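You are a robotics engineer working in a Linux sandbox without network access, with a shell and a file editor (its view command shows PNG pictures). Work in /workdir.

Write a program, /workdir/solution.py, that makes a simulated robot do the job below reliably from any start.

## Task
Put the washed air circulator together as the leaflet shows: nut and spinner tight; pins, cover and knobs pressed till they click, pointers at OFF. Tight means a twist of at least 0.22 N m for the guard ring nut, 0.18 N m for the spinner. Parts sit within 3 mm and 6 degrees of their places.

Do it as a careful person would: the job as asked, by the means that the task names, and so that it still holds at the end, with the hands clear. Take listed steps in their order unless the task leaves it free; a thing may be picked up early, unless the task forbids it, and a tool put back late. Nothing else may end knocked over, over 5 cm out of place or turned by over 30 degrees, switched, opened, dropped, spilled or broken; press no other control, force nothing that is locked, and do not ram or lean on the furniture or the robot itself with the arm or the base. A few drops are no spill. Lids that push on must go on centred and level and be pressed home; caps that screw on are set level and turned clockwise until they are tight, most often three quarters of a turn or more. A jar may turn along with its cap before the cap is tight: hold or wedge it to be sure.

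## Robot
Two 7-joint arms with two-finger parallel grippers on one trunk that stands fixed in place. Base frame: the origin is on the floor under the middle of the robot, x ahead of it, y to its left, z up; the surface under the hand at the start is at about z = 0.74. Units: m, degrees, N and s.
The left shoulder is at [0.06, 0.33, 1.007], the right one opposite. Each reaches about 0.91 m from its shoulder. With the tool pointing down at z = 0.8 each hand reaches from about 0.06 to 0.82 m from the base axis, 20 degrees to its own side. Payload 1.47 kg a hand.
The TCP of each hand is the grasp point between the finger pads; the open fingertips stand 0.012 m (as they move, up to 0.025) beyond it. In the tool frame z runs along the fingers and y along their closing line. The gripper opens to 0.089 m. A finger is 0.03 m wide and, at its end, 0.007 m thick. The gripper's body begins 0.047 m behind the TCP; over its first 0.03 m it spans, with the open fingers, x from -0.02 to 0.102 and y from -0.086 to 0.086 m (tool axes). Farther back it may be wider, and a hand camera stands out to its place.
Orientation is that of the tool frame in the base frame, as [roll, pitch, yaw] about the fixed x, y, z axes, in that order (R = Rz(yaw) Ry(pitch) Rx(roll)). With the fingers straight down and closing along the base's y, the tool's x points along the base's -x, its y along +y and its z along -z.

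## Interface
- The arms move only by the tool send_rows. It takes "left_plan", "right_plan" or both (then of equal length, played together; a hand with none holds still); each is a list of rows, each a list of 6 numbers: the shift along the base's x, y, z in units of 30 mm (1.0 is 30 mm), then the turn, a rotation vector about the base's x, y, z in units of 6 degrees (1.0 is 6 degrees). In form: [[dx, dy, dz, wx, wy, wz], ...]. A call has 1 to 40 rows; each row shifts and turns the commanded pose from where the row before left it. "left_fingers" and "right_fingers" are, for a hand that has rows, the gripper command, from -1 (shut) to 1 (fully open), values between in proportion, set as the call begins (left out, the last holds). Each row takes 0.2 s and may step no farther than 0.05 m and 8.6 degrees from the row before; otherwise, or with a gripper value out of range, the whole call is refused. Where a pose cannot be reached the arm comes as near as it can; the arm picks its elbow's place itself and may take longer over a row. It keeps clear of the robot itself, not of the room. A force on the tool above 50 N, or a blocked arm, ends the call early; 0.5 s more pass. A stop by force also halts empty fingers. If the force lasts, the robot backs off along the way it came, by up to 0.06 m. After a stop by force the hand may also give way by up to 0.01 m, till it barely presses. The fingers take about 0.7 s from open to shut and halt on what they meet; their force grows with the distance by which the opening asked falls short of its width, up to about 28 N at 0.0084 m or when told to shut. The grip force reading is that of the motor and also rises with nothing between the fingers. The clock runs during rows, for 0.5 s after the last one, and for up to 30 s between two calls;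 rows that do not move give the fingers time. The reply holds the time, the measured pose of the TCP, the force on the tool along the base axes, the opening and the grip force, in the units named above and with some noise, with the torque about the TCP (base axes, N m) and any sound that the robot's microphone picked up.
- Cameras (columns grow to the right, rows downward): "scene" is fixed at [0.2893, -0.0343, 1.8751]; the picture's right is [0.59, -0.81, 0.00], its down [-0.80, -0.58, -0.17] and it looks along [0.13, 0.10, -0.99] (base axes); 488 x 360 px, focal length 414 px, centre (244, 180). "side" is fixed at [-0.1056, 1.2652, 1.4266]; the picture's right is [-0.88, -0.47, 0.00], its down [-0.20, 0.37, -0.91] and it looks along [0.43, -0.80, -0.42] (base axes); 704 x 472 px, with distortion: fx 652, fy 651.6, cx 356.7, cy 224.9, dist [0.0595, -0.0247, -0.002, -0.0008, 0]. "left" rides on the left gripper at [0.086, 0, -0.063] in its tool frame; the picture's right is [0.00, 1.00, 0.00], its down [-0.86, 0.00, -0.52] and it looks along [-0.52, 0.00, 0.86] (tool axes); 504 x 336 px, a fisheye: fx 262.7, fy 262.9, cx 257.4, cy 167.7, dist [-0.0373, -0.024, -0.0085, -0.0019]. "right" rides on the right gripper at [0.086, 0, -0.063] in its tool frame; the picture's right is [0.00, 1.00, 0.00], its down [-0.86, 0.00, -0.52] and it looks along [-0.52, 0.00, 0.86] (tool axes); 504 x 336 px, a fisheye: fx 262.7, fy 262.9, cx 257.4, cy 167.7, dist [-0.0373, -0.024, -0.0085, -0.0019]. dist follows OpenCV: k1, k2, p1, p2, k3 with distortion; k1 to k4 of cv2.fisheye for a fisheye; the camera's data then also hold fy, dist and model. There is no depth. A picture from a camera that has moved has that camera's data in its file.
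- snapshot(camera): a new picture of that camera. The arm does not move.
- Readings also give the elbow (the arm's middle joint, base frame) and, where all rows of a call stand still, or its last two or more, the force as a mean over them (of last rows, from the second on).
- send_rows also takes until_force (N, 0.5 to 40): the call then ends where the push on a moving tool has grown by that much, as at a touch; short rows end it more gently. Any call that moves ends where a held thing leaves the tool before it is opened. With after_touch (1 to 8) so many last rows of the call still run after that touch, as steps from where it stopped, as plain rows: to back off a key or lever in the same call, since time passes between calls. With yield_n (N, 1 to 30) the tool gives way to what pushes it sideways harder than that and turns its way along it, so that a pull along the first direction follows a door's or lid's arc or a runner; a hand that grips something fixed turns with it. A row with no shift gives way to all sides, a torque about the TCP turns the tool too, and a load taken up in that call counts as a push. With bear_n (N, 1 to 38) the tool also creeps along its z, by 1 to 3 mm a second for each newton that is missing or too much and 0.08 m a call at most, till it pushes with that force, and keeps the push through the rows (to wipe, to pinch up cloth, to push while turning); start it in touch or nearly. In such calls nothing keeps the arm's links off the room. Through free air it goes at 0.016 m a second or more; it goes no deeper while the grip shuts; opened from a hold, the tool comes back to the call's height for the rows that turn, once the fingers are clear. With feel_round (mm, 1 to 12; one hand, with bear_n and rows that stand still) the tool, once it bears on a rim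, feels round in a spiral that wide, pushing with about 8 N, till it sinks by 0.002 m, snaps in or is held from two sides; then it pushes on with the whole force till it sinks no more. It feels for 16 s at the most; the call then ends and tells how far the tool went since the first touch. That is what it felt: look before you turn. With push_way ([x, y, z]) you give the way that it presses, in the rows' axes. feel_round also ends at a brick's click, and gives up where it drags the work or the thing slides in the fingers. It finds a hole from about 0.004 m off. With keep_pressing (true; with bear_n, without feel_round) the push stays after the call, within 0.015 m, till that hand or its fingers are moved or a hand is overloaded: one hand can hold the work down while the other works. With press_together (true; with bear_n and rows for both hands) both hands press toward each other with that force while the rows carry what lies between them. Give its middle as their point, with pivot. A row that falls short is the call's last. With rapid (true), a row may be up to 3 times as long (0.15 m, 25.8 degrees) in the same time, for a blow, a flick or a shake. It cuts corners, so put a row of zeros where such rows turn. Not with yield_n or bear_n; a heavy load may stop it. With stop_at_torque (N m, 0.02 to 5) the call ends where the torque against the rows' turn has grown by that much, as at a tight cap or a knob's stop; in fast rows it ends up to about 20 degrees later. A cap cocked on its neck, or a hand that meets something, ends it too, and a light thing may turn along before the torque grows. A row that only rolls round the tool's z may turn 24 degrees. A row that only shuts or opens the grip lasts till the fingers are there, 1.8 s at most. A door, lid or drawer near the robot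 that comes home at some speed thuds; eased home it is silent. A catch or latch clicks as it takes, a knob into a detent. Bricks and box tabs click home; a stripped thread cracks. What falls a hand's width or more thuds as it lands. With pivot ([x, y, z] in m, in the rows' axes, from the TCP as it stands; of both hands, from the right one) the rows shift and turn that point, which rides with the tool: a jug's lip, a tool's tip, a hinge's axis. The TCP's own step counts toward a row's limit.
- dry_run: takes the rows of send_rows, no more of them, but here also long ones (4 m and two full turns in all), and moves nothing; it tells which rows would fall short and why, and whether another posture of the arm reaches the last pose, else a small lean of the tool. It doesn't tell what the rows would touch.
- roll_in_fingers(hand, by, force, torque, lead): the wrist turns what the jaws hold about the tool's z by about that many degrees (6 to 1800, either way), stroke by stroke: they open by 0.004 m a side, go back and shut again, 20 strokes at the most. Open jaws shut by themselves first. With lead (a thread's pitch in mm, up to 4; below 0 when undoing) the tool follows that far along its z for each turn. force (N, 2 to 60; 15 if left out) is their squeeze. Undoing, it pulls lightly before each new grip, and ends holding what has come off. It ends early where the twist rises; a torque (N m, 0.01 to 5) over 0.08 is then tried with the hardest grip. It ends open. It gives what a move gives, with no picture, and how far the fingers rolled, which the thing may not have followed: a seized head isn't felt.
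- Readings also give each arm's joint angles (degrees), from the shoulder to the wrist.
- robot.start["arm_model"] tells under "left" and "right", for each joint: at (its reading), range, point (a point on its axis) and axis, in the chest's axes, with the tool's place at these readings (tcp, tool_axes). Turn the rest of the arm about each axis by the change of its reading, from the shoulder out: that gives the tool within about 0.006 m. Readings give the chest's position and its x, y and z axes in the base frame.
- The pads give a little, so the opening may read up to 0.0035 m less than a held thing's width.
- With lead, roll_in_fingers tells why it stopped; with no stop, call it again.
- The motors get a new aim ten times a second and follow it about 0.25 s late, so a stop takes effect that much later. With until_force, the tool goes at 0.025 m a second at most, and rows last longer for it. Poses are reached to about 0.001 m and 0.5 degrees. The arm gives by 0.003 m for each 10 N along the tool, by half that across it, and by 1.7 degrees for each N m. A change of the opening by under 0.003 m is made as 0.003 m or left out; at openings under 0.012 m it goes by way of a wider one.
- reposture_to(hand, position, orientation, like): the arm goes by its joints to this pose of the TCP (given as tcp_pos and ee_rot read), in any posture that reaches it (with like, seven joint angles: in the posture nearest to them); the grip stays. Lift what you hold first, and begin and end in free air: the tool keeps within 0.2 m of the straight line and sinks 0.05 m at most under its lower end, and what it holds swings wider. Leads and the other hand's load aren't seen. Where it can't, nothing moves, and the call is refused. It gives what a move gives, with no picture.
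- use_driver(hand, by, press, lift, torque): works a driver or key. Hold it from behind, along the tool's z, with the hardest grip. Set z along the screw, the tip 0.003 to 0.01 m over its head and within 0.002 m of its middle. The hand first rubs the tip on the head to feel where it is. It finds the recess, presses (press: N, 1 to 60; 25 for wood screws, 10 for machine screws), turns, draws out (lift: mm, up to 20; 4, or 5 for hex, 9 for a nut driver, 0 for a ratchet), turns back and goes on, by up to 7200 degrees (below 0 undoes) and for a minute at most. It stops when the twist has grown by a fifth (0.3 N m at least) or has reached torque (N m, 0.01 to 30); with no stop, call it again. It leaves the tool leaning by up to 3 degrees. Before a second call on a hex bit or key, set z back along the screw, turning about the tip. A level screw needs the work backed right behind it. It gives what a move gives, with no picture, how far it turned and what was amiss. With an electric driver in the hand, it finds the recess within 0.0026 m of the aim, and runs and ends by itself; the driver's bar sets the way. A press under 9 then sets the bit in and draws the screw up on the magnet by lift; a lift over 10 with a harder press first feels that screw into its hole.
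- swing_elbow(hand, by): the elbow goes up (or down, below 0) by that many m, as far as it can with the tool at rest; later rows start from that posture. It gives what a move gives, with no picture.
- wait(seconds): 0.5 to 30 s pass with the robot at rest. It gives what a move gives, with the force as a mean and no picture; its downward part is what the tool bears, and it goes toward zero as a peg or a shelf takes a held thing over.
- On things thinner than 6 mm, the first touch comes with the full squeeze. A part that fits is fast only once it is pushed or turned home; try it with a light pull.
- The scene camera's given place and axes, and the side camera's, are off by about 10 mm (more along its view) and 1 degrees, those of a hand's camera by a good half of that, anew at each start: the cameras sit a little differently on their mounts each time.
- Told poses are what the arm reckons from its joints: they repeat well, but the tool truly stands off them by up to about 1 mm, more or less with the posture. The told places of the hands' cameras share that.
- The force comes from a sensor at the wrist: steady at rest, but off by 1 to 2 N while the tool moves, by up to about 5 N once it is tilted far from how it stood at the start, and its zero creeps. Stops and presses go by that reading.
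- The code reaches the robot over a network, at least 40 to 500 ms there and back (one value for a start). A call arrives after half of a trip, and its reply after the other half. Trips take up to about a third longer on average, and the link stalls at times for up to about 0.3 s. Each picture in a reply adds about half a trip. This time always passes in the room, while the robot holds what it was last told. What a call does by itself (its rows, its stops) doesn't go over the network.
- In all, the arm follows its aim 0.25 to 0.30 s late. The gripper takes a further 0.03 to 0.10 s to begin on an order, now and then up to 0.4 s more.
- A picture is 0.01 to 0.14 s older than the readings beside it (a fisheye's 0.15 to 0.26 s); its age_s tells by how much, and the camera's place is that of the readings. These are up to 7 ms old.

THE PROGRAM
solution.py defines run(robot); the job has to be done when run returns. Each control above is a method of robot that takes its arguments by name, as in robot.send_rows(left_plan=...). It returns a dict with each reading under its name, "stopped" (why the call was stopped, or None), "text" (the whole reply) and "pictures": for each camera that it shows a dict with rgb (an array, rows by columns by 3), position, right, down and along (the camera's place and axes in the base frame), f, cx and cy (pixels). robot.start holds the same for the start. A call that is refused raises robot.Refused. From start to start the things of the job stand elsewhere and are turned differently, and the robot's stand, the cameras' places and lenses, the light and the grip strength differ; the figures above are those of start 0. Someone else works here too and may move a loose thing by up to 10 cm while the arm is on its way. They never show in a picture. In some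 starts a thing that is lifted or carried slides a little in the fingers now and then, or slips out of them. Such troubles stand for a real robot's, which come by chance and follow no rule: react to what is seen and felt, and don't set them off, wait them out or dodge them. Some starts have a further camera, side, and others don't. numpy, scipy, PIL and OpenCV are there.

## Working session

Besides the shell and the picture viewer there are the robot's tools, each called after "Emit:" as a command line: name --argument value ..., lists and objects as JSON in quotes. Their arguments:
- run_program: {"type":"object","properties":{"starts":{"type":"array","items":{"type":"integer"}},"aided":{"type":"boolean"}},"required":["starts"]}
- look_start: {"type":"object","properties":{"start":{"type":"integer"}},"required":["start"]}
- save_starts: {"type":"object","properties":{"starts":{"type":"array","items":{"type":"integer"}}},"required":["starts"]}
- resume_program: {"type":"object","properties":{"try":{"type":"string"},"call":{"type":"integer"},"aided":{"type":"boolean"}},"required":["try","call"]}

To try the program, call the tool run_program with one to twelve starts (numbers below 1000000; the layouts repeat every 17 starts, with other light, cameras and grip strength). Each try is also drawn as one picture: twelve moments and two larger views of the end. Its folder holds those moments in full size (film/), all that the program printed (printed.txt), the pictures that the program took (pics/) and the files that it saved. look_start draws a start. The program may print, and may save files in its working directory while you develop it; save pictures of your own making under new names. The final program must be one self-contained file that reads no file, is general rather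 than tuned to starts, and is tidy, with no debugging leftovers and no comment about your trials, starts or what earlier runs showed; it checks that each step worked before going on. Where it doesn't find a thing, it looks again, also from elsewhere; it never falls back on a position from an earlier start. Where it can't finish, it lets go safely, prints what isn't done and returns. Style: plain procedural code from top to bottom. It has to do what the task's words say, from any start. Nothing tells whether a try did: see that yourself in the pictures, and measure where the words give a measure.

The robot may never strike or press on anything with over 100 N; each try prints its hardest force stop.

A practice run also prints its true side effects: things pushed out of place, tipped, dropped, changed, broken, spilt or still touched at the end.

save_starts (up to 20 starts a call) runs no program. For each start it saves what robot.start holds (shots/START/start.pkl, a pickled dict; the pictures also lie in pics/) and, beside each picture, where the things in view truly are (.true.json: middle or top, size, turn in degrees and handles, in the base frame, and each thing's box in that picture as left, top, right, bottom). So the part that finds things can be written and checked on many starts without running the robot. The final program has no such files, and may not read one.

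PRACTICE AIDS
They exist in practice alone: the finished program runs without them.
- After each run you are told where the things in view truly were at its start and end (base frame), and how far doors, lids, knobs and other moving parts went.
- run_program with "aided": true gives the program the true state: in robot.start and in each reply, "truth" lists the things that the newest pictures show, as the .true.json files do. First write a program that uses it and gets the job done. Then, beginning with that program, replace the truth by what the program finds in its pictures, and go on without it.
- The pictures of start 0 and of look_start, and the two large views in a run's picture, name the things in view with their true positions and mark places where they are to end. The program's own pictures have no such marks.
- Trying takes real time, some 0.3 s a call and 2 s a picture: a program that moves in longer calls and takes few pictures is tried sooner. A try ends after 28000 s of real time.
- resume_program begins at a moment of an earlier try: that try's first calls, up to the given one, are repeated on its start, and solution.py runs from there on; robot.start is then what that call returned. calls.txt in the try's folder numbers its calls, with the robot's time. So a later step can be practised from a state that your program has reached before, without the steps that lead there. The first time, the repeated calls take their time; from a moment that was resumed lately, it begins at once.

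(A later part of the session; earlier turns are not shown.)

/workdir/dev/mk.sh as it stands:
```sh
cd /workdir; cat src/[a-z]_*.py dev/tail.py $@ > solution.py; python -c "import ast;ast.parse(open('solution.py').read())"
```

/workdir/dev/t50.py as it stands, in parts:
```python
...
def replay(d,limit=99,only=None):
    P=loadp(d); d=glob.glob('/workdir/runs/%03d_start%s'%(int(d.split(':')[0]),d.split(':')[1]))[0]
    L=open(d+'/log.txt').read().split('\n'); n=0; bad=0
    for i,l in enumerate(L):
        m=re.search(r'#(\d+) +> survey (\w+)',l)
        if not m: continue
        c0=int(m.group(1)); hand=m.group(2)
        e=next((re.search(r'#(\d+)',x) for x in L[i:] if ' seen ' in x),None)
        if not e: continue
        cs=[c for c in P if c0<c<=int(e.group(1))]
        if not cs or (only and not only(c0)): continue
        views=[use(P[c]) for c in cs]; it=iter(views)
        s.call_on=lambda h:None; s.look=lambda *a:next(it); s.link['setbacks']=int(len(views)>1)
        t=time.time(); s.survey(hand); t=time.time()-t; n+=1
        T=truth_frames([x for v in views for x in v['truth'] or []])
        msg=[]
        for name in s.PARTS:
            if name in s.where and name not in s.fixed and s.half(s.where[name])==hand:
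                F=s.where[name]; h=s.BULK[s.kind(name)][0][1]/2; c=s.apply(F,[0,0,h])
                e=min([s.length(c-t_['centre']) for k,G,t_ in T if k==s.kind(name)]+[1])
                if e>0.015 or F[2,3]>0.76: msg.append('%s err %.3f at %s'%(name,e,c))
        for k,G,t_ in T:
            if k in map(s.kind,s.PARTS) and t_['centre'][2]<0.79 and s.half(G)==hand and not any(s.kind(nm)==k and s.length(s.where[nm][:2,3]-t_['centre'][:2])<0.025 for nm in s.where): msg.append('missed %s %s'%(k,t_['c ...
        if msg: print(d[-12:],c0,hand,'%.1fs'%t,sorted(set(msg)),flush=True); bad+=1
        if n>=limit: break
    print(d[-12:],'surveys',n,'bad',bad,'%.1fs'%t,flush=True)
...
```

```bash
cd /workdir/dev; sed -i "s/e=min(\[s.length(c-t_\['centre'\])/e=min([s.length((c-t_['centre'])[:2])/" t50.py; export OMP_NUM_THREADS=1; (timeout 560 python t50.py 9 39:150 39:153 39:154 39:155 39:156 39:158 39:160 39:161 39:162 39:169 38:140 > /tmp/o1.txt 2>&1 &) ; timeout 560 python mock.py 4 6 0 3 10 13 2>&1 | cut -c1-170 | tail -50; cat /tmp/o1.txt | cut -c1-200
```

```text
   wall -0.0107 start right repo (0.388 -0.252 1.060 s-180 l0) [  43.  -30.  -23.  128.  -11.   81. -155.] ['<module>', 'run', 'persist', 'leave_wall']
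   choose knob 1 6.4 right (0.455 -0.050 0.776 s147 l8) (0.515 0.135 0.800 s0 l8) strain 0.74 0.12
   room 0.0086 rear guard left (0.597 0.124 0.923 s-69 l29) [ 15.  13.   0. 115.  38.  40. -81.] [0.6  0.15 0.92] [ 13.  13.   0. 116.  33.  39. -75.] ['install', 'bring'
   lay pin 1 right 0.014 (0.503 -0.191 0.771 s-34 l-0) -> (0.658 -0.118 0.771 s-71 l-0) cost 3.5 off 90
   lay pin 2 right 0.014 (0.512 -0.260 0.771 s-47 l0) -> (0.665 -0.139 0.771 s-71 l0) cost 3.5 off 90
   lay pin 3 right 0.014 (0.522 -0.384 0.768 s77 l-1) -> (0.648 -0.129 0.772 s19 l-1) cost 0.0 off 0
The air circulator is put together.
4 {'rows': 698, 'repo': 167} wall gap -0.0107 room (np.float64(0.0086), 'rear guard', 'left') 41s
   wall -0.0137 start right repo (0.399 -0.234 1.048 s-180 l0) [  20.  -25.   -3.  127.   -1.   77. -163.] ['<module>', 'run', 'persist', 'leave_wall']
   lay pin 1 right 0.014 (0.525 -0.330 0.767 s-6 l-0) -> (0.643 -0.121 0.771 s-71 l-0) cost 3.5 off 90
   lay pin 2 right 0.027 (0.554 -0.200 0.771 s15 l0) -> (0.600 -0.193 0.771 s104 l0) cost 0.2 off 0
   lay pin 3 right 0.027 (0.539 -0.132 0.771 s54 l-0) -> (0.602 -0.199 0.771 s103 l-0) cost 0.2 off 0
The air circulator is put together.
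6 {'rows': 714, 'repo': 186} wall gap -0.0137 room (np.float64(0.0159), 'pin 3', 'right') 49s
   room 0.0083 rear guard left (0.448 0.175 0.923 s-70 l29) [ 13. -15.   0. 146.  40.  39. -87.] [0.45 0.2  0.92] [ 11. -15.   0. 147.  35.  38. -81.] ['install', 'bring'
   lay pin 1 right 0.014 (0.346 -0.282 0.774 s-55 l-17) -> (0.459 -0.145 0.774 s175 l-17) cost 2.9 off -30
   lay pin 2 right 0.027 (0.299 -0.157 0.775 s-1 l-27) -> (0.511 -0.070 0.775 s135 l-27) cost 2.1 off -15
   lay pin 3 right 0.027 (0.322 -0.236 0.774 s84 l-20) -> (0.514 -0.070 0.774 s-54 l-20) cost 0.6 off 0
The air circulator is put together.
0 {'rows': 691, 'repo': 184} wall gap -0.0019 room (np.float64(0.0083), 'rear guard', 'left') 45s
   wall -0.0052 start right repo (0.401 -0.230 1.048 s180 l0) [  20.  -24.   -3.  127.   -1.   77. -162.] ['<module>', 'run', 'persist', 'leave_wall']
   lay pin 2 right 0.014 (0.542 -0.279 0.781 s2 l-16) -> (0.707 -0.214 0.781 s101 l-16) cost 0.3 off 0
   lay pin 3 right 0.027 (0.554 -0.159 0.773 s-3 l-1) -> (0.658 -0.200 0.773 s114 l-1) cost 0.5 off 0
The air circulator is put together.
3 {'rows': 633, 'repo': 171} wall gap -0.0052 room (np.float64(0.0167), 'front guard', 'right') 35s
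   wall -0.0106 start right repo (0.433 -0.288 1.026 s-180 l-0) [  25.  -21.  -16.  127.   -6.   73. -168.] ['<module>', 'run', 'persist', 'leave_wall']
   room 0.0092 rear guard left (0.545 0.173 0.923 s-66 l29) [ 11.   2.   0. 129.  40.  39. -84.] [0.55 0.2  0.92] [  9.   2.   0. 129.  36.  39. -81.] ['install', 'bring'
   lay pin 1 right 0.014 (0.462 -0.210 0.772 s-22 l0) -> (0.612 -0.080 0.772 s-65 l0) cost 3.5 off 90
   lay pin 2 right 0.027 (0.387 -0.330 0.767 s-93 l0) -> (0.615 -0.071 0.771 s115 l0) cost 0.2 off 0
   lay pin 3 right 0.027 (0.444 -0.178 0.772 s-35 l1) -> (0.569 -0.151 0.772 s-70 l1) cost 0.2 off 0
The air circulator is put together.
10 {'rows': 699, 'repo': 182} wall gap -0.0106 room (np.float64(0.0092), 'rear guard', 'left') 48s
   wall -0.0072 start right repo (0.458 -0.289 1.038 s-180 l-0) [  30.  -16.  -21.  121.   -6.   74. -169.] ['<module>', 'run', 'persist', 'leave_wall']
   lay pin 2 right 0.014 (0.552 -0.270 0.771 s-15 l-0) -> (0.620 -0.142 0.771 s19 l-0) cost 0.0 off 0
   lay pin 3 right 0.014 (0.553 -0.204 0.771 s6 l0) -> (0.624 -0.212 0.771 s12 l0) cost 0.0 off 0
The air circulator is put together.
13 {'rows': 632, 'repo': 168} wall gap -0.0072 room (np.float64(0.0162), 'knob 2', 'left') 33s
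039_start150 surveys 9 bad 0 3.1s
039_start153 262 right 4.1s ['missed pin [0.293, -0.158, 0.753]']
039_start153 surveys 9 bad 1 3.0s
039_start154 surveys 9 bad 0 3.7s
039_start155 surveys 9 bad 0 2.7s
039_start156 128 right 4.4s ['missed pin [0.566, -0.205, 0.76]', 'pin 1 err 0.019 at [ 0.56 -0.22  0.75]']
039_start156 429 right 2.9s ['missed pin [0.566, -0.205, 0.76]', 'pin 3 err 0.019 at [ 0.56 -0.22  0.75]']
039_start156 surveys 9 bad 2 2.7s
039_start158 surveys 9 bad 0 2.8s
039_start160 surveys 9 bad 0 2.8s
039_start161 surveys 9 bad 0 2.7s
```

```bash
cd /workdir; cat /tmp/o1.txt | tail -3 | cut -c1-200; sh dev/mk.sh; python -c "import ast;ast.parse(open('solution.py').read())"
```

```text
039_start160 surveys 9 bad 0 2.8s
039_start161 surveys 9 bad 0 2.7s
039_start162 surveys 9 bad 0 3.7s
```

Emit:
run_program --starts '[157,168,170,171,172,173,174,175,176,177,178,179]' --aided true

```text
start 157: the program ran to its end; ended at 2414 s after 1240 calls; force stops 0; side effects: none; picture: runs/040_start157/film.png
truly, at the start (base frame, m): fan body middle [0.595, 0.09, 0.82], turned -90.0 degrees; rear guard middle [0.627, 0.437, 0.764], turned -90.0 degrees; fan impeller middle [0.519, 0.291, 0.757], turned -90.0 degrees; front guard middle [0.633, -0.253, 0.771], turned -90.0 degrees; guard ring nut middle [0.695, -0.08, 0.751], turned -90.0 degrees; spinner middle [0.536, -0.113, 0.753], turned -105.0 degrees; centre cover middle [0.54, -0.047, 0.754], turned -122.0 degrees; locking pin middle [0.504, -0.191, 0.751], turned -34.0 degrees; locking pin middle [0.498, -0.245, 0.751], turned -47.0 degrees; locking pin middle [0.526, -0.366, 0.752], turned -103.0 degrees; control knob middle [0.455, -0.05, 0.752], turned 57.0 degrees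; control knob middle [0.453, -0.132, 0.752], turned -99.0 degrees; guard tray middle [0.59, -0.195, 0.75], turned -90.0 degrees
truly, at the end (base frame, m): fan body middle [0.595, 0.09, 0.82], turned -90.0 degrees; rear guard middle [0.624, 0.09, 0.86], turned -91.0 degrees; fan impeller middle [0.621, 0.093, 0.877], turned -15.0 degrees; front guard middle [0.61, 0.09, 0.903], turned -91.0 degrees; guard ring nut middle [0.62, 0.09, 0.85], turned -105.0 degrees; spinner middle [0.62, 0.09, 0.899], turned -64.0 degrees; centre cover middle [0.619, 0.09, 0.932], turned -49.0 degrees; locking pin middle [0.668, 0.005, 0.886], turned 36.0 degrees; locking pin middle [0.522, 0.091, 0.885], turned -7.0 degrees; locking pin middle [0.67, 0.174, 0.885], turned 126.0 degrees; control knob middle [0.515, 0.135, 0.775], turned -90.0 degrees; control knob middle [0.515, 0.045, 0.775], turned -90.0 degrees; blade tray middle [0.59, 0.375, 0.746], turned -90.0 degrees
truly, parts that move: socket bar switch turns from -6 (shut) to 6 (open) degrees: -6 at the start, -6 to -6 on the way, -6 at the end
Setback: the pin is not where it was
The air circulator is put together.

start 168: the program ran to its end; ended at 1717 s after 1160 calls; force stops 0; side effects: none; picture: runs/040_start168/film.png
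truly, at the start (base frame, m): fan body middle [0.645, 0.09, 0.82], turned -90.0 degrees; rear guard middle [0.677, 0.437, 0.764], turned -90.0 degrees; fan impeller middle [0.569, 0.291, 0.757], turned -90.0 degrees; front guard middle [0.683, -0.253, 0.771], turned -90.0 degrees; guard ring nut middle [0.745, -0.08, 0.751], turned -90.0 degrees; spinner middle [0.682, -0.103, 0.753], turned -122.0 degrees; centre cover middle [0.598, -0.08, 0.753], turned -90.0 degrees; locking pin middle [0.52, -0.215, 0.76], turned -90.0 degrees; locking pin middle [0.491, -0.266, 0.754], turned -3.0 degrees; locking pin middle [0.501, -0.31, 0.751], turned 76.0 degrees; control knob middle [0.546, -0.086, 0.752], turned 6.0 degrees; control knob middle [0.55, -0.144, 0.752], turned 149.0 degrees; guard tray middle [0.64, -0.195, 0.75], turned -90.0 degrees
truly, at the end (base frame, m): fan body middle [0.646, 0.094, 0.82], turned -98.0 degrees; rear guard middle [0.675, 0.089, 0.86], turned -98.0 degrees; fan impeller middle [0.674, 0.089, 0.877], turned -113.0 degrees; front guard middle [0.661, 0.092, 0.903], turned -98.0 degrees; guard ring nut middle [0.67, 0.09, 0.85], turned -118.0 degrees; spinner middle [0.67, 0.09, 0.899], turned -105.0 degrees; centre cover middle [0.67, 0.09, 0.932], turned -84.0 degrees; locking pin middle [0.574, 0.104, 0.886], turned -97.0 degrees; locking pin middle [0.707, -0.001, 0.886], turned 4.0 degrees; locking pin middle [0.731, 0.167, 0.885], turned 71.0 degrees; control knob middle [0.56, 0.06, 0.775], turned -98.0 degrees; control knob middle [0.572, 0.149, 0.775], turned -98.0 degrees; blade tray middle [0.64, 0.375, 0.746], turned -90.0 degrees
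truly, parts that move: socket bar switch turns from -6 (shut) to 6 (open) degrees: -6 at the start, -6 to -6 on the way, -6 at the end
Setback: the rear guard is not where it was
Setback: the fingers did not close on the pin
The air circulator is put together.

start 170: the program ran to its end; ended at 1981 s after 1300 calls; force stops 0; side effects: none; picture: runs/040_start170/film.png
truly, at the start (base frame, m): fan body middle [0.445, 0.14, 0.82], turned -90.0 degrees; rear guard middle [0.477, 0.487, 0.764], turned -90.0 degrees; fan impeller middle [0.369, 0.341, 0.757], turned -90.0 degrees; front guard middle [0.483, -0.203, 0.771], turned -90.0 degrees; guard ring nut middle [0.545, -0.03, 0.751], turned -90.0 degrees; spinner middle [0.463, -0.045, 0.753], turned -95.0 degrees; centre cover middle [0.398, -0.03, 0.753], turned -90.0 degrees; locking pin middle [0.293, -0.158, 0.753], turned 59.0 degrees; locking pin middle [0.322, -0.234, 0.751], turned -13.0 degrees; locking pin middle [0.342, -0.276, 0.751], turned -55.0 degrees; control knob middle [0.346, 0.0, 0.752], turned -90.0 degrees; control knob middle [0.312, -0.109, 0.752], turned -136.0 degrees; guard tray middle [0.44, -0.145, 0.75], turned -90.0 degrees; fan leaflet middle [0.705, -0.01, 0.873], turned -90.0 degrees; blade tray middle [0.44, 0.425, 0.746], turned -90.0 degrees
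truly, at the end (base frame, m): fan body middle [0.444, 0.139, 0.82], turned -91.0 degrees; rear guard middle [0.472, 0.138, 0.86], turned -91.0 degrees; fan impeller middle [0.472, 0.139, 0.877], turned -91.0 degrees; front guard middle [0.459, 0.139, 0.903], turned -91.0 degrees; spinner middle [0.469, 0.139, 0.899], turned -52.0 degrees; centre cover middle [0.468, 0.139, 0.932], turned -168.0 degrees; locking pin middle [0.519, 0.222, 0.885], turned -94.0 degrees; locking pin middle [0.516, 0.053, 0.886], turned 144.0 degrees; locking pin middle [0.37, 0.14, 0.886], turned 74.0 degrees; control knob middle [0.363, 0.095, 0.775], turned -91.0 degrees; control knob middle [0.364, 0.185, 0.775], turned -91.0 degrees; blade tray middle [0.44, 0.425, 0.746], turned -90.0 degrees; guard tray middle [0.437, -0.147, 0.75], turned -89.0 degrees
truly, parts that move: socket bar switch turns from -6 (shut) to 6 (open) degrees: -6 at the start, -6 to -6 on the way, -6 at the end
Setback: the right arm was stopped on its way: stopped in row 4 (right hand): the held thing left the tool; the commanded pose is now the measured one
The air circulator is put together.

start 171: the program ran to its end; ended at 1630 s after 1121 calls; force stops 0; side effects: none; picture: runs/040_start171/film.png
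truly, at the start (base frame, m): fan body middle [0.595, 0.09, 0.82], turned -90.0 degrees; rear guard middle [0.612, 0.436, 0.764], turned -90.0 degrees; fan impeller middle [0.505, 0.29, 0.757], turned -90.0 degrees; front guard middle [0.633, -0.253, 0.771], turned -90.0 degrees; guard ring nut middle [0.695, -0.08, 0.751], turned -90.0 degrees; spinner middle [0.607, -0.1, 0.753], turned 174.0 degrees; centre cover middle [0.538, -0.058, 0.753], turned -173.0 degrees; locking pin middle [0.47, -0.215, 0.76], turned -90.0 degrees; locking pin middle [0.451, -0.287, 0.751], turned -30.0 degrees; locking pin middle [0.501, -0.327, 0.751], turned -71.0 degrees; control knob middle [0.438, 0.007, 0.748], turned -78.0 degrees; control knob middle [0.477, -0.145, 0.752], turned -90.0 degrees; blade tray middle [0.575, 0.374, 0.746], turned -90.0 degrees; guard tray middle [0.59, -0.195, 0.75], turned -90.0 degrees
truly, at the end (base frame, m): fan body middle [0.595, 0.089, 0.82], turned -91.0 degrees; rear guard middle [0.624, 0.088, 0.86], turned -91.0 degrees; fan impeller middle [0.62, 0.091, 0.877], turned 15.0 degrees; front guard middle [0.611, 0.088, 0.903], turned -90.0 degrees; guard ring nut middle [0.62, 0.089, 0.85], turned -108.0 degrees; spinner middle [0.62, 0.089, 0.899], turned -160.0 degrees; centre cover middle [0.62, 0.088, 0.932], turned -166.0 degrees; locking pin middle [0.522, 0.089, 0.886], turned -121.0 degrees; locking pin middle [0.67, 0.172, 0.886], turned 110.0 degrees; locking pin middle [0.668, 0.003, 0.885], turned 9.0 degrees; control knob middle [0.516, 0.134, 0.775], turned -92.0 degrees; control knob middle [0.515, 0.044, 0.775], turned -91.0 degrees; blade tray middle [0.575, 0.374, 0.746], turned -90.0 degrees
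truly, parts that move: socket bar switch turns from -6 (shut) to 6 (open) degrees: -6 at the start, -6 to -6 on the way, -6 at the end
The air circulator is put together.

start 172: the program ran to its end; ended at 2181 s after 1210 calls; force stops 0; side effects: none; picture: runs/040_start172/film.png
truly, at the start (base frame, m): fan body middle [0.595, 0.09, 0.82], turned -90.0 degrees; rear guard middle [0.627, 0.437, 0.764], turned -90.0 degrees; fan impeller middle [0.519, 0.291, 0.757], turned -90.0 degrees; front guard middle [0.633, -0.253, 0.771], turned -90.0 degrees; guard ring nut middle [0.695, -0.08, 0.751], turned -90.0 degrees; spinner middle [0.437, 0.033, 0.749], turned -177.0 degrees; centre cover middle [0.548, -0.08, 0.753], turned -90.0 degrees; locking pin middle [0.456, -0.199, 0.751], turned 177.0 degrees; locking pin middle [0.478, -0.288, 0.751], turned -33.0 degrees; locking pin middle [0.511, -0.32, 0.751], turned -107.0 degrees; control knob middle [0.477, -0.058, 0.752], turned 134.0 degrees; control knob middle [0.462, -0.149, 0.752], turned 11.0 degrees; guard tray middle [0.59, -0.195, 0.75], turned -90.0 degrees
truly, at the end (base frame, m): fan body middle [0.595, 0.09, 0.82], turned -91.0 degrees; rear guard middle [0.623, 0.09, 0.86], turned -90.0 degrees; fan impeller middle [0.619, 0.092, 0.877], turned 14.0 degrees; front guard middle [0.609, 0.09, 0.903], turned -90.0 degrees; spinner middle [0.62, 0.089, 0.899], turned 160.0 degrees; centre cover middle [0.618, 0.09, 0.932], turned -93.0 degrees; locking pin middle [0.669, 0.174, 0.885], turned 137.0 degrees; locking pin middle [0.668, 0.005, 0.885], turned 19.0 degrees; locking pin middle [0.521, 0.09, 0.886], turned -111.0 degrees; control knob middle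 [0.515, 0.136, 0.775], turned -90.0 degrees; control knob middle [0.514, 0.046, 0.775], turned -91.0 degrees; blade tray middle [0.59, 0.375, 0.746], turned -90.0 degrees
truly, parts that move: socket bar switch turns from -6 (shut) to 6 (open) degrees: -6 at the start, -6 to -6 on the way, -6 at the end
Setback: the fingers did not close on the knob
The air circulator is put together.

start 173: the program ran to its end; ended at 1995 s after 1133 calls; force stops 0; side effects: none; picture: runs/040_start173/film.png
truly, at the start (base frame, m): fan body middle [0.692, 0.145, 0.82], turned -90.0 degrees; rear guard middle [0.727, 0.487, 0.764], turned -90.0 degrees; fan impeller middle [0.619, 0.341, 0.757], turned -90.0 degrees; front guard middle [0.729, -0.198, 0.771], turned -90.0 degrees; guard ring nut middle [0.792, -0.025, 0.751], turned -90.0 degrees; spinner middle [0.707, -0.054, 0.753], turned 100.0 degrees; centre cover middle [0.652, -0.066, 0.753], turned 173.0 degrees; locking pin middle [0.544, -0.159, 0.751], turned 75.0 degrees; locking pin middle [0.566, -0.205, 0.76], turned -90.0 degrees; locking pin middle [0.546, -0.285, 0.751], turned 92.0 degrees; control knob middle [0.611, 0.002, 0.752], turned -59.0 degrees; control knob middle [0.549, -0.106, 0.752], turned -122.0 degrees; guard tray middle [0.686, -0.14, 0.75], turned -90.0 degrees
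truly, at the end (base frame, m): fan body middle [0.693, 0.146, 0.82], turned -91.0 degrees; rear guard middle [0.723, 0.146, 0.86], turned -91.0 degrees; fan impeller middle [0.721, 0.145, 0.877], turned -106.0 degrees; front guard middle [0.709, 0.147, 0.903], turned -91.0 degrees; guard ring nut middle [0.718, 0.146, 0.85], turned -95.0 degrees; spinner middle [0.718, 0.146, 0.899], turned 110.0 degrees; centre cover middle [0.718, 0.146, 0.932], turned -173.0 degrees; locking pin middle [0.77, 0.229, 0.885], turned 31.0 degrees; locking pin middle [0.621, 0.148, 0.886], turned -61.0 degrees; locking pin middle [0.765, 0.06, 0.886], turned -3.0 degrees; control knob middle [0.614, 0.193, 0.775], turned -91.0 degrees; control knob middle [0.612, 0.103, 0.775], turned -90.0 degrees; blade tray middle [0.69, 0.425, 0.746], turned -90.0 degrees
truly, parts that move: socket bar switch turns from -6 (shut) to 6 (open) degrees: -6 at the start, -6 to -6 on the way, -6 at the end
Setback: the knob is not where it was
The air circulator is put together.

start 174: the program ran to its end; ended at 1865 s after 1278 calls; force stops 0; side effects: none; picture: runs/040_start174/film.png
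truly, at the start (base frame, m): fan body middle [0.595, 0.09, 0.82], turned -90.0 degrees; rear guard middle [0.627, 0.437, 0.764], turned -90.0 degrees; fan impeller middle [0.519, 0.291, 0.757], turned -90.0 degrees; front guard middle [0.633, -0.253, 0.771], turned -90.0 degrees; guard ring nut middle [0.695, -0.08, 0.751], turned -90.0 degrees; spinner middle [0.536, -0.113, 0.753], turned -105.0 degrees; centre cover middle [0.54, -0.047, 0.754], turned -122.0 degrees; locking pin middle [0.504, -0.191, 0.751], turned -34.0 degrees; locking pin middle [0.498, -0.245, 0.751], turned -47.0 degrees; locking pin middle [0.526, -0.366, 0.752], turned -103.0 degrees; control knob middle [0.455, -0.05, 0.752], turned 57.0 degrees; control knob middle [0.453, -0.132, 0.752], turned -99.0 degrees; guard tray middle [0.59, -0.195, 0.75], turned -90.0 degrees
truly, at the end (base frame, m): fan body middle [0.595, 0.091, 0.82], turned -90.0 degrees; rear guard middle [0.624, 0.091, 0.86], turned -90.0 degrees; fan impeller middle [0.619, 0.094, 0.877], turned 15.0 degrees; front guard middle [0.611, 0.091, 0.903], turned -90.0 degrees; guard ring nut middle [0.62, 0.091, 0.85], turned -109.0 degrees; spinner middle [0.62, 0.091, 0.899], turned -110.0 degrees; centre cover middle [0.62, 0.091, 0.932], turned -117.0 degrees; locking pin middle [0.67, 0.006, 0.886], turned 23.0 degrees; locking pin middle [0.522, 0.09, 0.886], turned -7.0 degrees; locking pin middle [0.669, 0.176, 0.885], turned 94.0 degrees; control knob middle [0.515, 0.136, 0.775], turned -89.0 degrees; control knob middle [0.515, 0.046, 0.775], turned -89.0 degrees; blade tray middle [0.59, 0.375, 0.746], turned -90.0 degrees
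truly, parts that move: socket bar switch turns from -6 (shut) to 6 (open) degrees: -6 at the start, -6 to -6 on the way, -6 at the end
Setback: the right arm was stopped on its way: stopped (right hand): the arm was blocked (forearm on something outside); the commanded pose is now the measured one
Setback: the right hand was stopped: stopped in row 3 (right hand): the arm was blocked (forearm on something outside); the commanded pose is now the measured one
Setback: the right hand was stopped: stopped in row 4 (right hand): the arm was blocked (forearm on something outside); the commanded pose is now the measured one
Setback: the right hand was stopped: stopped in row 3 (right hand): the arm was blocked; the commanded pose is now the measured one
Setback: the right hand was stopped: stopped in row 4 (right hand): the arm was blocked; the commanded pose is now the measured one
Setback: the right arm was stopped on its way: stopped (right hand): the arm was blocked (forearm on something outside); the commanded pose is now the measured one
Setback: the right hand was stopped: stopped in row 4 (right hand): the arm was blocked (forearm on something outside); the commanded pose is now the measured one
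The air circulator is put together.

start 175: the program ran to its end; ended at 1893 s after 1196 calls; force stops 0; side effects: none; picture: runs/040_start175/film.png
truly, at the start (base frame, m): fan body middle [0.645, 0.14, 0.82], turned -90.0 degrees; rear guard middle [0.677, 0.487, 0.764], turned -90.0 degrees; fan impeller middle [0.569, 0.341, 0.757], turned -90.0 degrees; front guard middle [0.683, -0.203, 0.771], turned -90.0 degrees; guard ring nut middle [0.745, -0.03, 0.751], turned -90.0 degrees; spinner middle [0.67, -0.03, 0.753], turned -90.0 degrees; centre cover middle [0.586, -0.007, 0.753], turned -89.0 degrees; locking pin middle [0.558, -0.159, 0.751], turned 116.0 degrees; locking pin middle [0.523, -0.238, 0.751], turned 130.0 degrees; locking pin middle [0.554, -0.293, 0.751], turned 15.0 degrees; control knob middle [0.527, -0.03, 0.752], turned -90.0 degrees; control knob middle [0.548, -0.115, 0.752], turned 25.0 degrees; guard tray middle [0.64, -0.145, 0.75], turned -90.0 degrees
truly, at the end (base frame, m): fan body middle [0.645, 0.14, 0.82], turned -90.0 degrees; rear guard middle [0.674, 0.14, 0.86], turned -90.0 degrees; fan impeller middle [0.669, 0.137, 0.877], turned 150.0 degrees; front guard middle [0.66, 0.141, 0.903], turned -90.0 degrees; guard ring nut middle [0.67, 0.14, 0.85], turned -79.0 degrees; spinner middle [0.67, 0.14, 0.899], turned -60.0 degrees; centre cover middle [0.669, 0.141, 0.932], turned -11.0 degrees; locking pin middle [0.572, 0.141, 0.885], turned 68.0 degrees; locking pin middle [0.719, 0.225, 0.885], turned 171.0 degrees; locking pin middle [0.718, 0.055, 0.886], turned -45.0 degrees; control knob middle [0.565, 0.185, 0.775], turned -91.0 degrees; control knob middle [0.565,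 0.095, 0.775], turned -89.0 degrees; blade tray middle [0.64, 0.425, 0.746], turned -90.0 degrees
truly, parts that move: socket bar switch turns from -6 (shut) to 6 (open) degrees: -6 at the start, -6 to -6 on the way, -6 at the end
Setback: the fingers did not close on the spinner
The air circulator is put together.

start 176: the program ran to its end; ended at 2147 s after 1201 calls; force stops 0; side effects: none; picture: runs/040_start176/film.png
truly, at the start (base frame, m): fan body middle [0.635, 0.153, 0.82], turned -91.0 degrees; rear guard middle [0.677, 0.487, 0.764], turned -90.0 degrees; fan impeller middle [0.569, 0.341, 0.757], turned -90.0 degrees; front guard middle [0.669, -0.19, 0.771], turned -91.0 degrees; guard ring nut middle [0.733, -0.018, 0.751], turned -91.0 degrees; spinner middle [0.674, -0.005, 0.753], turned -18.0 degrees; centre cover middle [0.59, -0.039, 0.753], turned 37.0 degrees; locking pin middle [0.539, -0.133, 0.751], turned 144.0 degrees; locking pin middle [0.547, -0.202, 0.751], turned 105.0 degrees; locking pin middle [0.531, -0.331, 0.747], turned -6.0 degrees; control knob middle [0.514, 0.0, 0.752], turned -108.0 degrees; control knob middle [0.514, -0.081, 0.752], turned -91.0 degrees; guard tray middle [0.627, -0.132, 0.75], turned -91.0 degrees
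truly, at the end (base frame, m): fan body middle [0.636, 0.153, 0.82], turned -93.0 degrees; rear guard middle [0.665, 0.152, 0.86], turned -93.0 degrees; fan impeller middle [0.664, 0.151, 0.877], turned -122.0 degrees; front guard middle [0.652, 0.152, 0.903], turned -93.0 degrees; guard ring nut middle [0.661, 0.152, 0.85], turned -82.0 degrees; spinner middle [0.661, 0.152, 0.899], turned 19.0 degrees; centre cover middle [0.661, 0.152, 0.932], turned 64.0 degrees; locking pin middle [0.715, 0.234, 0.886], turned 169.0 degrees; locking pin middle [0.706, 0.065, 0.886], turned 56.0 degrees; locking pin middle [0.563, 0.157, 0.886], turned 80.0 degrees; control knob middle [0.558, 0.202, 0.775], turned -93.0 degrees; control knob middle [0.554, 0.112, 0.775], turned -93.0 degrees; blade tray middle [0.64, 0.425, 0.746], turned -90.0 degrees
truly, parts that move: socket bar switch turns from -6 (shut) to 6 (open) degrees: -6 at the start, -6 to -6 on the way, -6 at the end
The air circulator is put together.

start 177: the program ran to its end; ended at 2073 s after 1205 calls; force stops 0; side effects: none; picture: runs/040_start177/film.png
truly, at the start (base frame, m): fan body middle [0.588, 0.091, 0.82], turned -90.0 degrees; rear guard middle [0.627, 0.437, 0.764], turned -90.0 degrees; fan impeller middle [0.519, 0.291, 0.757], turned -90.0 degrees; front guard middle [0.624, -0.252, 0.771], turned -90.0 degrees; guard ring nut middle [0.687, -0.079, 0.751], turned -90.0 degrees; spinner middle [0.612, -0.079, 0.753], turned -90.0 degrees; centre cover middle [0.523, -0.098, 0.753], turned -103.0 degrees; locking pin middle [0.442, -0.223, 0.751], turned 81.0 degrees; locking pin middle [0.444, -0.268, 0.751], turned 106.0 degrees; locking pin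 middle [0.49, -0.294, 0.751], turned 9.0 degrees; control knob middle [0.459, -0.061, 0.752], turned -163.0 degrees; control knob middle [0.469, -0.143, 0.752], turned -90.0 degrees; guard tray middle [0.581, -0.193, 0.75], turned -90.0 degrees; blade tray middle [0.59, 0.375, 0.746], turned -90.0 degrees
truly, at the end (base frame, m): fan body middle [0.588, 0.092, 0.82], turned -90.0 degrees; rear guard middle [0.617, 0.092, 0.86], turned -90.0 degrees; fan impeller middle [0.616, 0.092, 0.877], turned -90.0 degrees; front guard middle [0.603, 0.092, 0.903], turned -90.0 degrees; guard ring nut middle [0.613, 0.092, 0.85], turned -94.0 degrees; spinner middle [0.613, 0.092, 0.899], turned -65.0 degrees; centre cover middle [0.612, 0.092, 0.932], turned -101.0 degrees; locking pin middle [0.662, 0.007, 0.885], turned 39.0 degrees; locking pin middle [0.662, 0.177, 0.886], turned 20.0 degrees; locking pin middle [0.515, 0.092, 0.885], turned 67.0 degrees; control knob middle [0.508, 0.137, 0.775], turned -90.0 degrees; control knob middle [0.508, 0.047, 0.775], turned -91.0 degrees; blade tray middle [0.59, 0.375, 0.746], turned -90.0 degrees
truly, parts that move: socket bar switch turns from -6 (shut) to 6 (open) degrees: -6 at the start, -6 to -6 on the way, -6 at the end
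The air circulator is put together.

start 178: the program ran to its end; ended at 2099 s after 1264 calls; force stops 0; side effects: none; picture: runs/040_start178/film.png
truly, at the start (base frame, m): fan body middle [0.445, 0.14, 0.82], turned -90.0 degrees; rear guard middle [0.477, 0.487, 0.764], turned -90.0 degrees; fan impeller middle [0.369, 0.341, 0.757], turned -90.0 degrees; front guard middle [0.483, -0.203, 0.771], turned -90.0 degrees; guard ring nut middle [0.545, -0.03, 0.751], turned -90.0 degrees; spinner middle [0.431, -0.058, 0.753], turned 79.0 degrees; centre cover middle [0.378, -0.01, 0.753], turned -91.0 degrees; locking pin middle [0.291, -0.131, 0.754], turned -2.0 degrees; locking pin middle [0.346, -0.206, 0.751], turned -115.0 degrees; locking pin middle [0.326, -0.286, 0.751], turned 6.0 degrees; control knob middle [0.297, 0.056, 0.748], turned 74.0 degrees; control knob middle [0.327, -0.095, 0.752], turned -90.0 degrees; guard tray middle [0.44, -0.145, 0.75], turned -90.0 degrees; fan leaflet middle [0.705, -0.01, 0.873], turned -90.0 degrees; blade tray middle [0.44, 0.425, 0.746], turned -90.0 degrees
truly, at the end (base frame, m): fan body middle [0.444, 0.14, 0.82], turned -90.0 degrees; rear guard middle [0.473, 0.139, 0.86], turned -90.0 degrees; fan impeller middle [0.473, 0.14, 0.877], turned -90.0 degrees; front guard middle [0.46, 0.139, 0.903], turned -90.0 degrees; guard ring nut middle [0.469, 0.14, 0.85], turned -124.0 degrees; spinner middle [0.469, 0.14, 0.899], turned 41.0 degrees; centre cover middle [0.469, 0.139, 0.932], turned 28.0 degrees; locking pin middle [0.371, 0.139, 0.886], turned 97.0 degrees; locking pin middle [0.518, 0.224, 0.885], turned 147.0 degrees; locking pin middle [0.518, 0.054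, 0.886], turned -159.0 degrees; control knob middle [0.364, 0.185, 0.775], turned -90.0 degrees; control knob middle [0.364, 0.095, 0.775], turned -87.0 degrees; blade tray middle [0.44, 0.425, 0.746], turned -90.0 degrees; guard tray middle [0.44, -0.145, 0.75], turned -90.0 degrees
truly, parts that move: socket bar switch turns from -6 (shut) to 6 (open) degrees: -6 at the start, -6 to -6 on the way, -6 at the end
Setback: the fingers did not close on the knob
The air circulator is put together.

start 179: the program ran to its end; ended at 1683 s after 1141 calls; force stops 0; side effects: none; picture: runs/040_start179/film.png
truly, at the start (base frame, m): fan body middle [0.695, 0.09, 0.82], turned -90.0 degrees; rear guard middle [0.727, 0.437, 0.764], turned -90.0 degrees; fan impeller middle [0.619, 0.291, 0.757], turned -90.0 degrees; front guard middle [0.733, -0.253, 0.771], turned -90.0 degrees; guard ring nut middle [0.795, -0.08, 0.751], turned -90.0 degrees; spinner middle [0.72, -0.08, 0.753], turned -90.0 degrees; centre cover middle [0.652, -0.116, 0.753], turned -135.0 degrees; locking pin middle [0.57, -0.215, 0.76], turned -90.0 degrees; locking pin middle [0.552, -0.247, 0.751], turned 42.0 degrees; locking pin middle [0.528, -0.361, 0.747], turned -139.0 degrees; control knob middle [0.577, -0.08, 0.752], turned -90.0 degrees; control knob middle [0.577, -0.145, 0.752], turned -90.0 degrees
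truly, at the end (base frame, m): fan body middle [0.695, 0.091, 0.82], turned -90.0 degrees; rear guard middle [0.723, 0.091, 0.86], turned -91.0 degrees; fan impeller middle [0.722, 0.09, 0.877], turned -105.0 degrees; front guard middle [0.71, 0.092, 0.903], turned -91.0 degrees; guard ring nut middle [0.72, 0.091, 0.85], turned -93.0 degrees; spinner middle [0.72, 0.091, 0.899], turned -80.0 degrees; centre cover middle [0.719, 0.091, 0.932], turned -119.0 degrees; locking pin middle [0.621, 0.092, 0.886], turned -90.0 degrees; locking pin middle [0.769, 0.175, 0.886], turned 86.0 degrees; locking pin middle [0.767, 0.006, 0.885], turned -93.0 degrees; control knob middle [0.615, 0.045, 0.775], turned -90.0 degrees; control knob middle [0.615, 0.135, 0.775], turned -90.0 degrees; blade tray middle [0.69, 0.375, 0.746], turned -90.0 degrees
truly, parts that move: socket bar switch turns from -6 (shut) to 6 (open) degrees: -6 at the start, -6 to -6 on the way, -6 at the end
The air circulator is put together.
```

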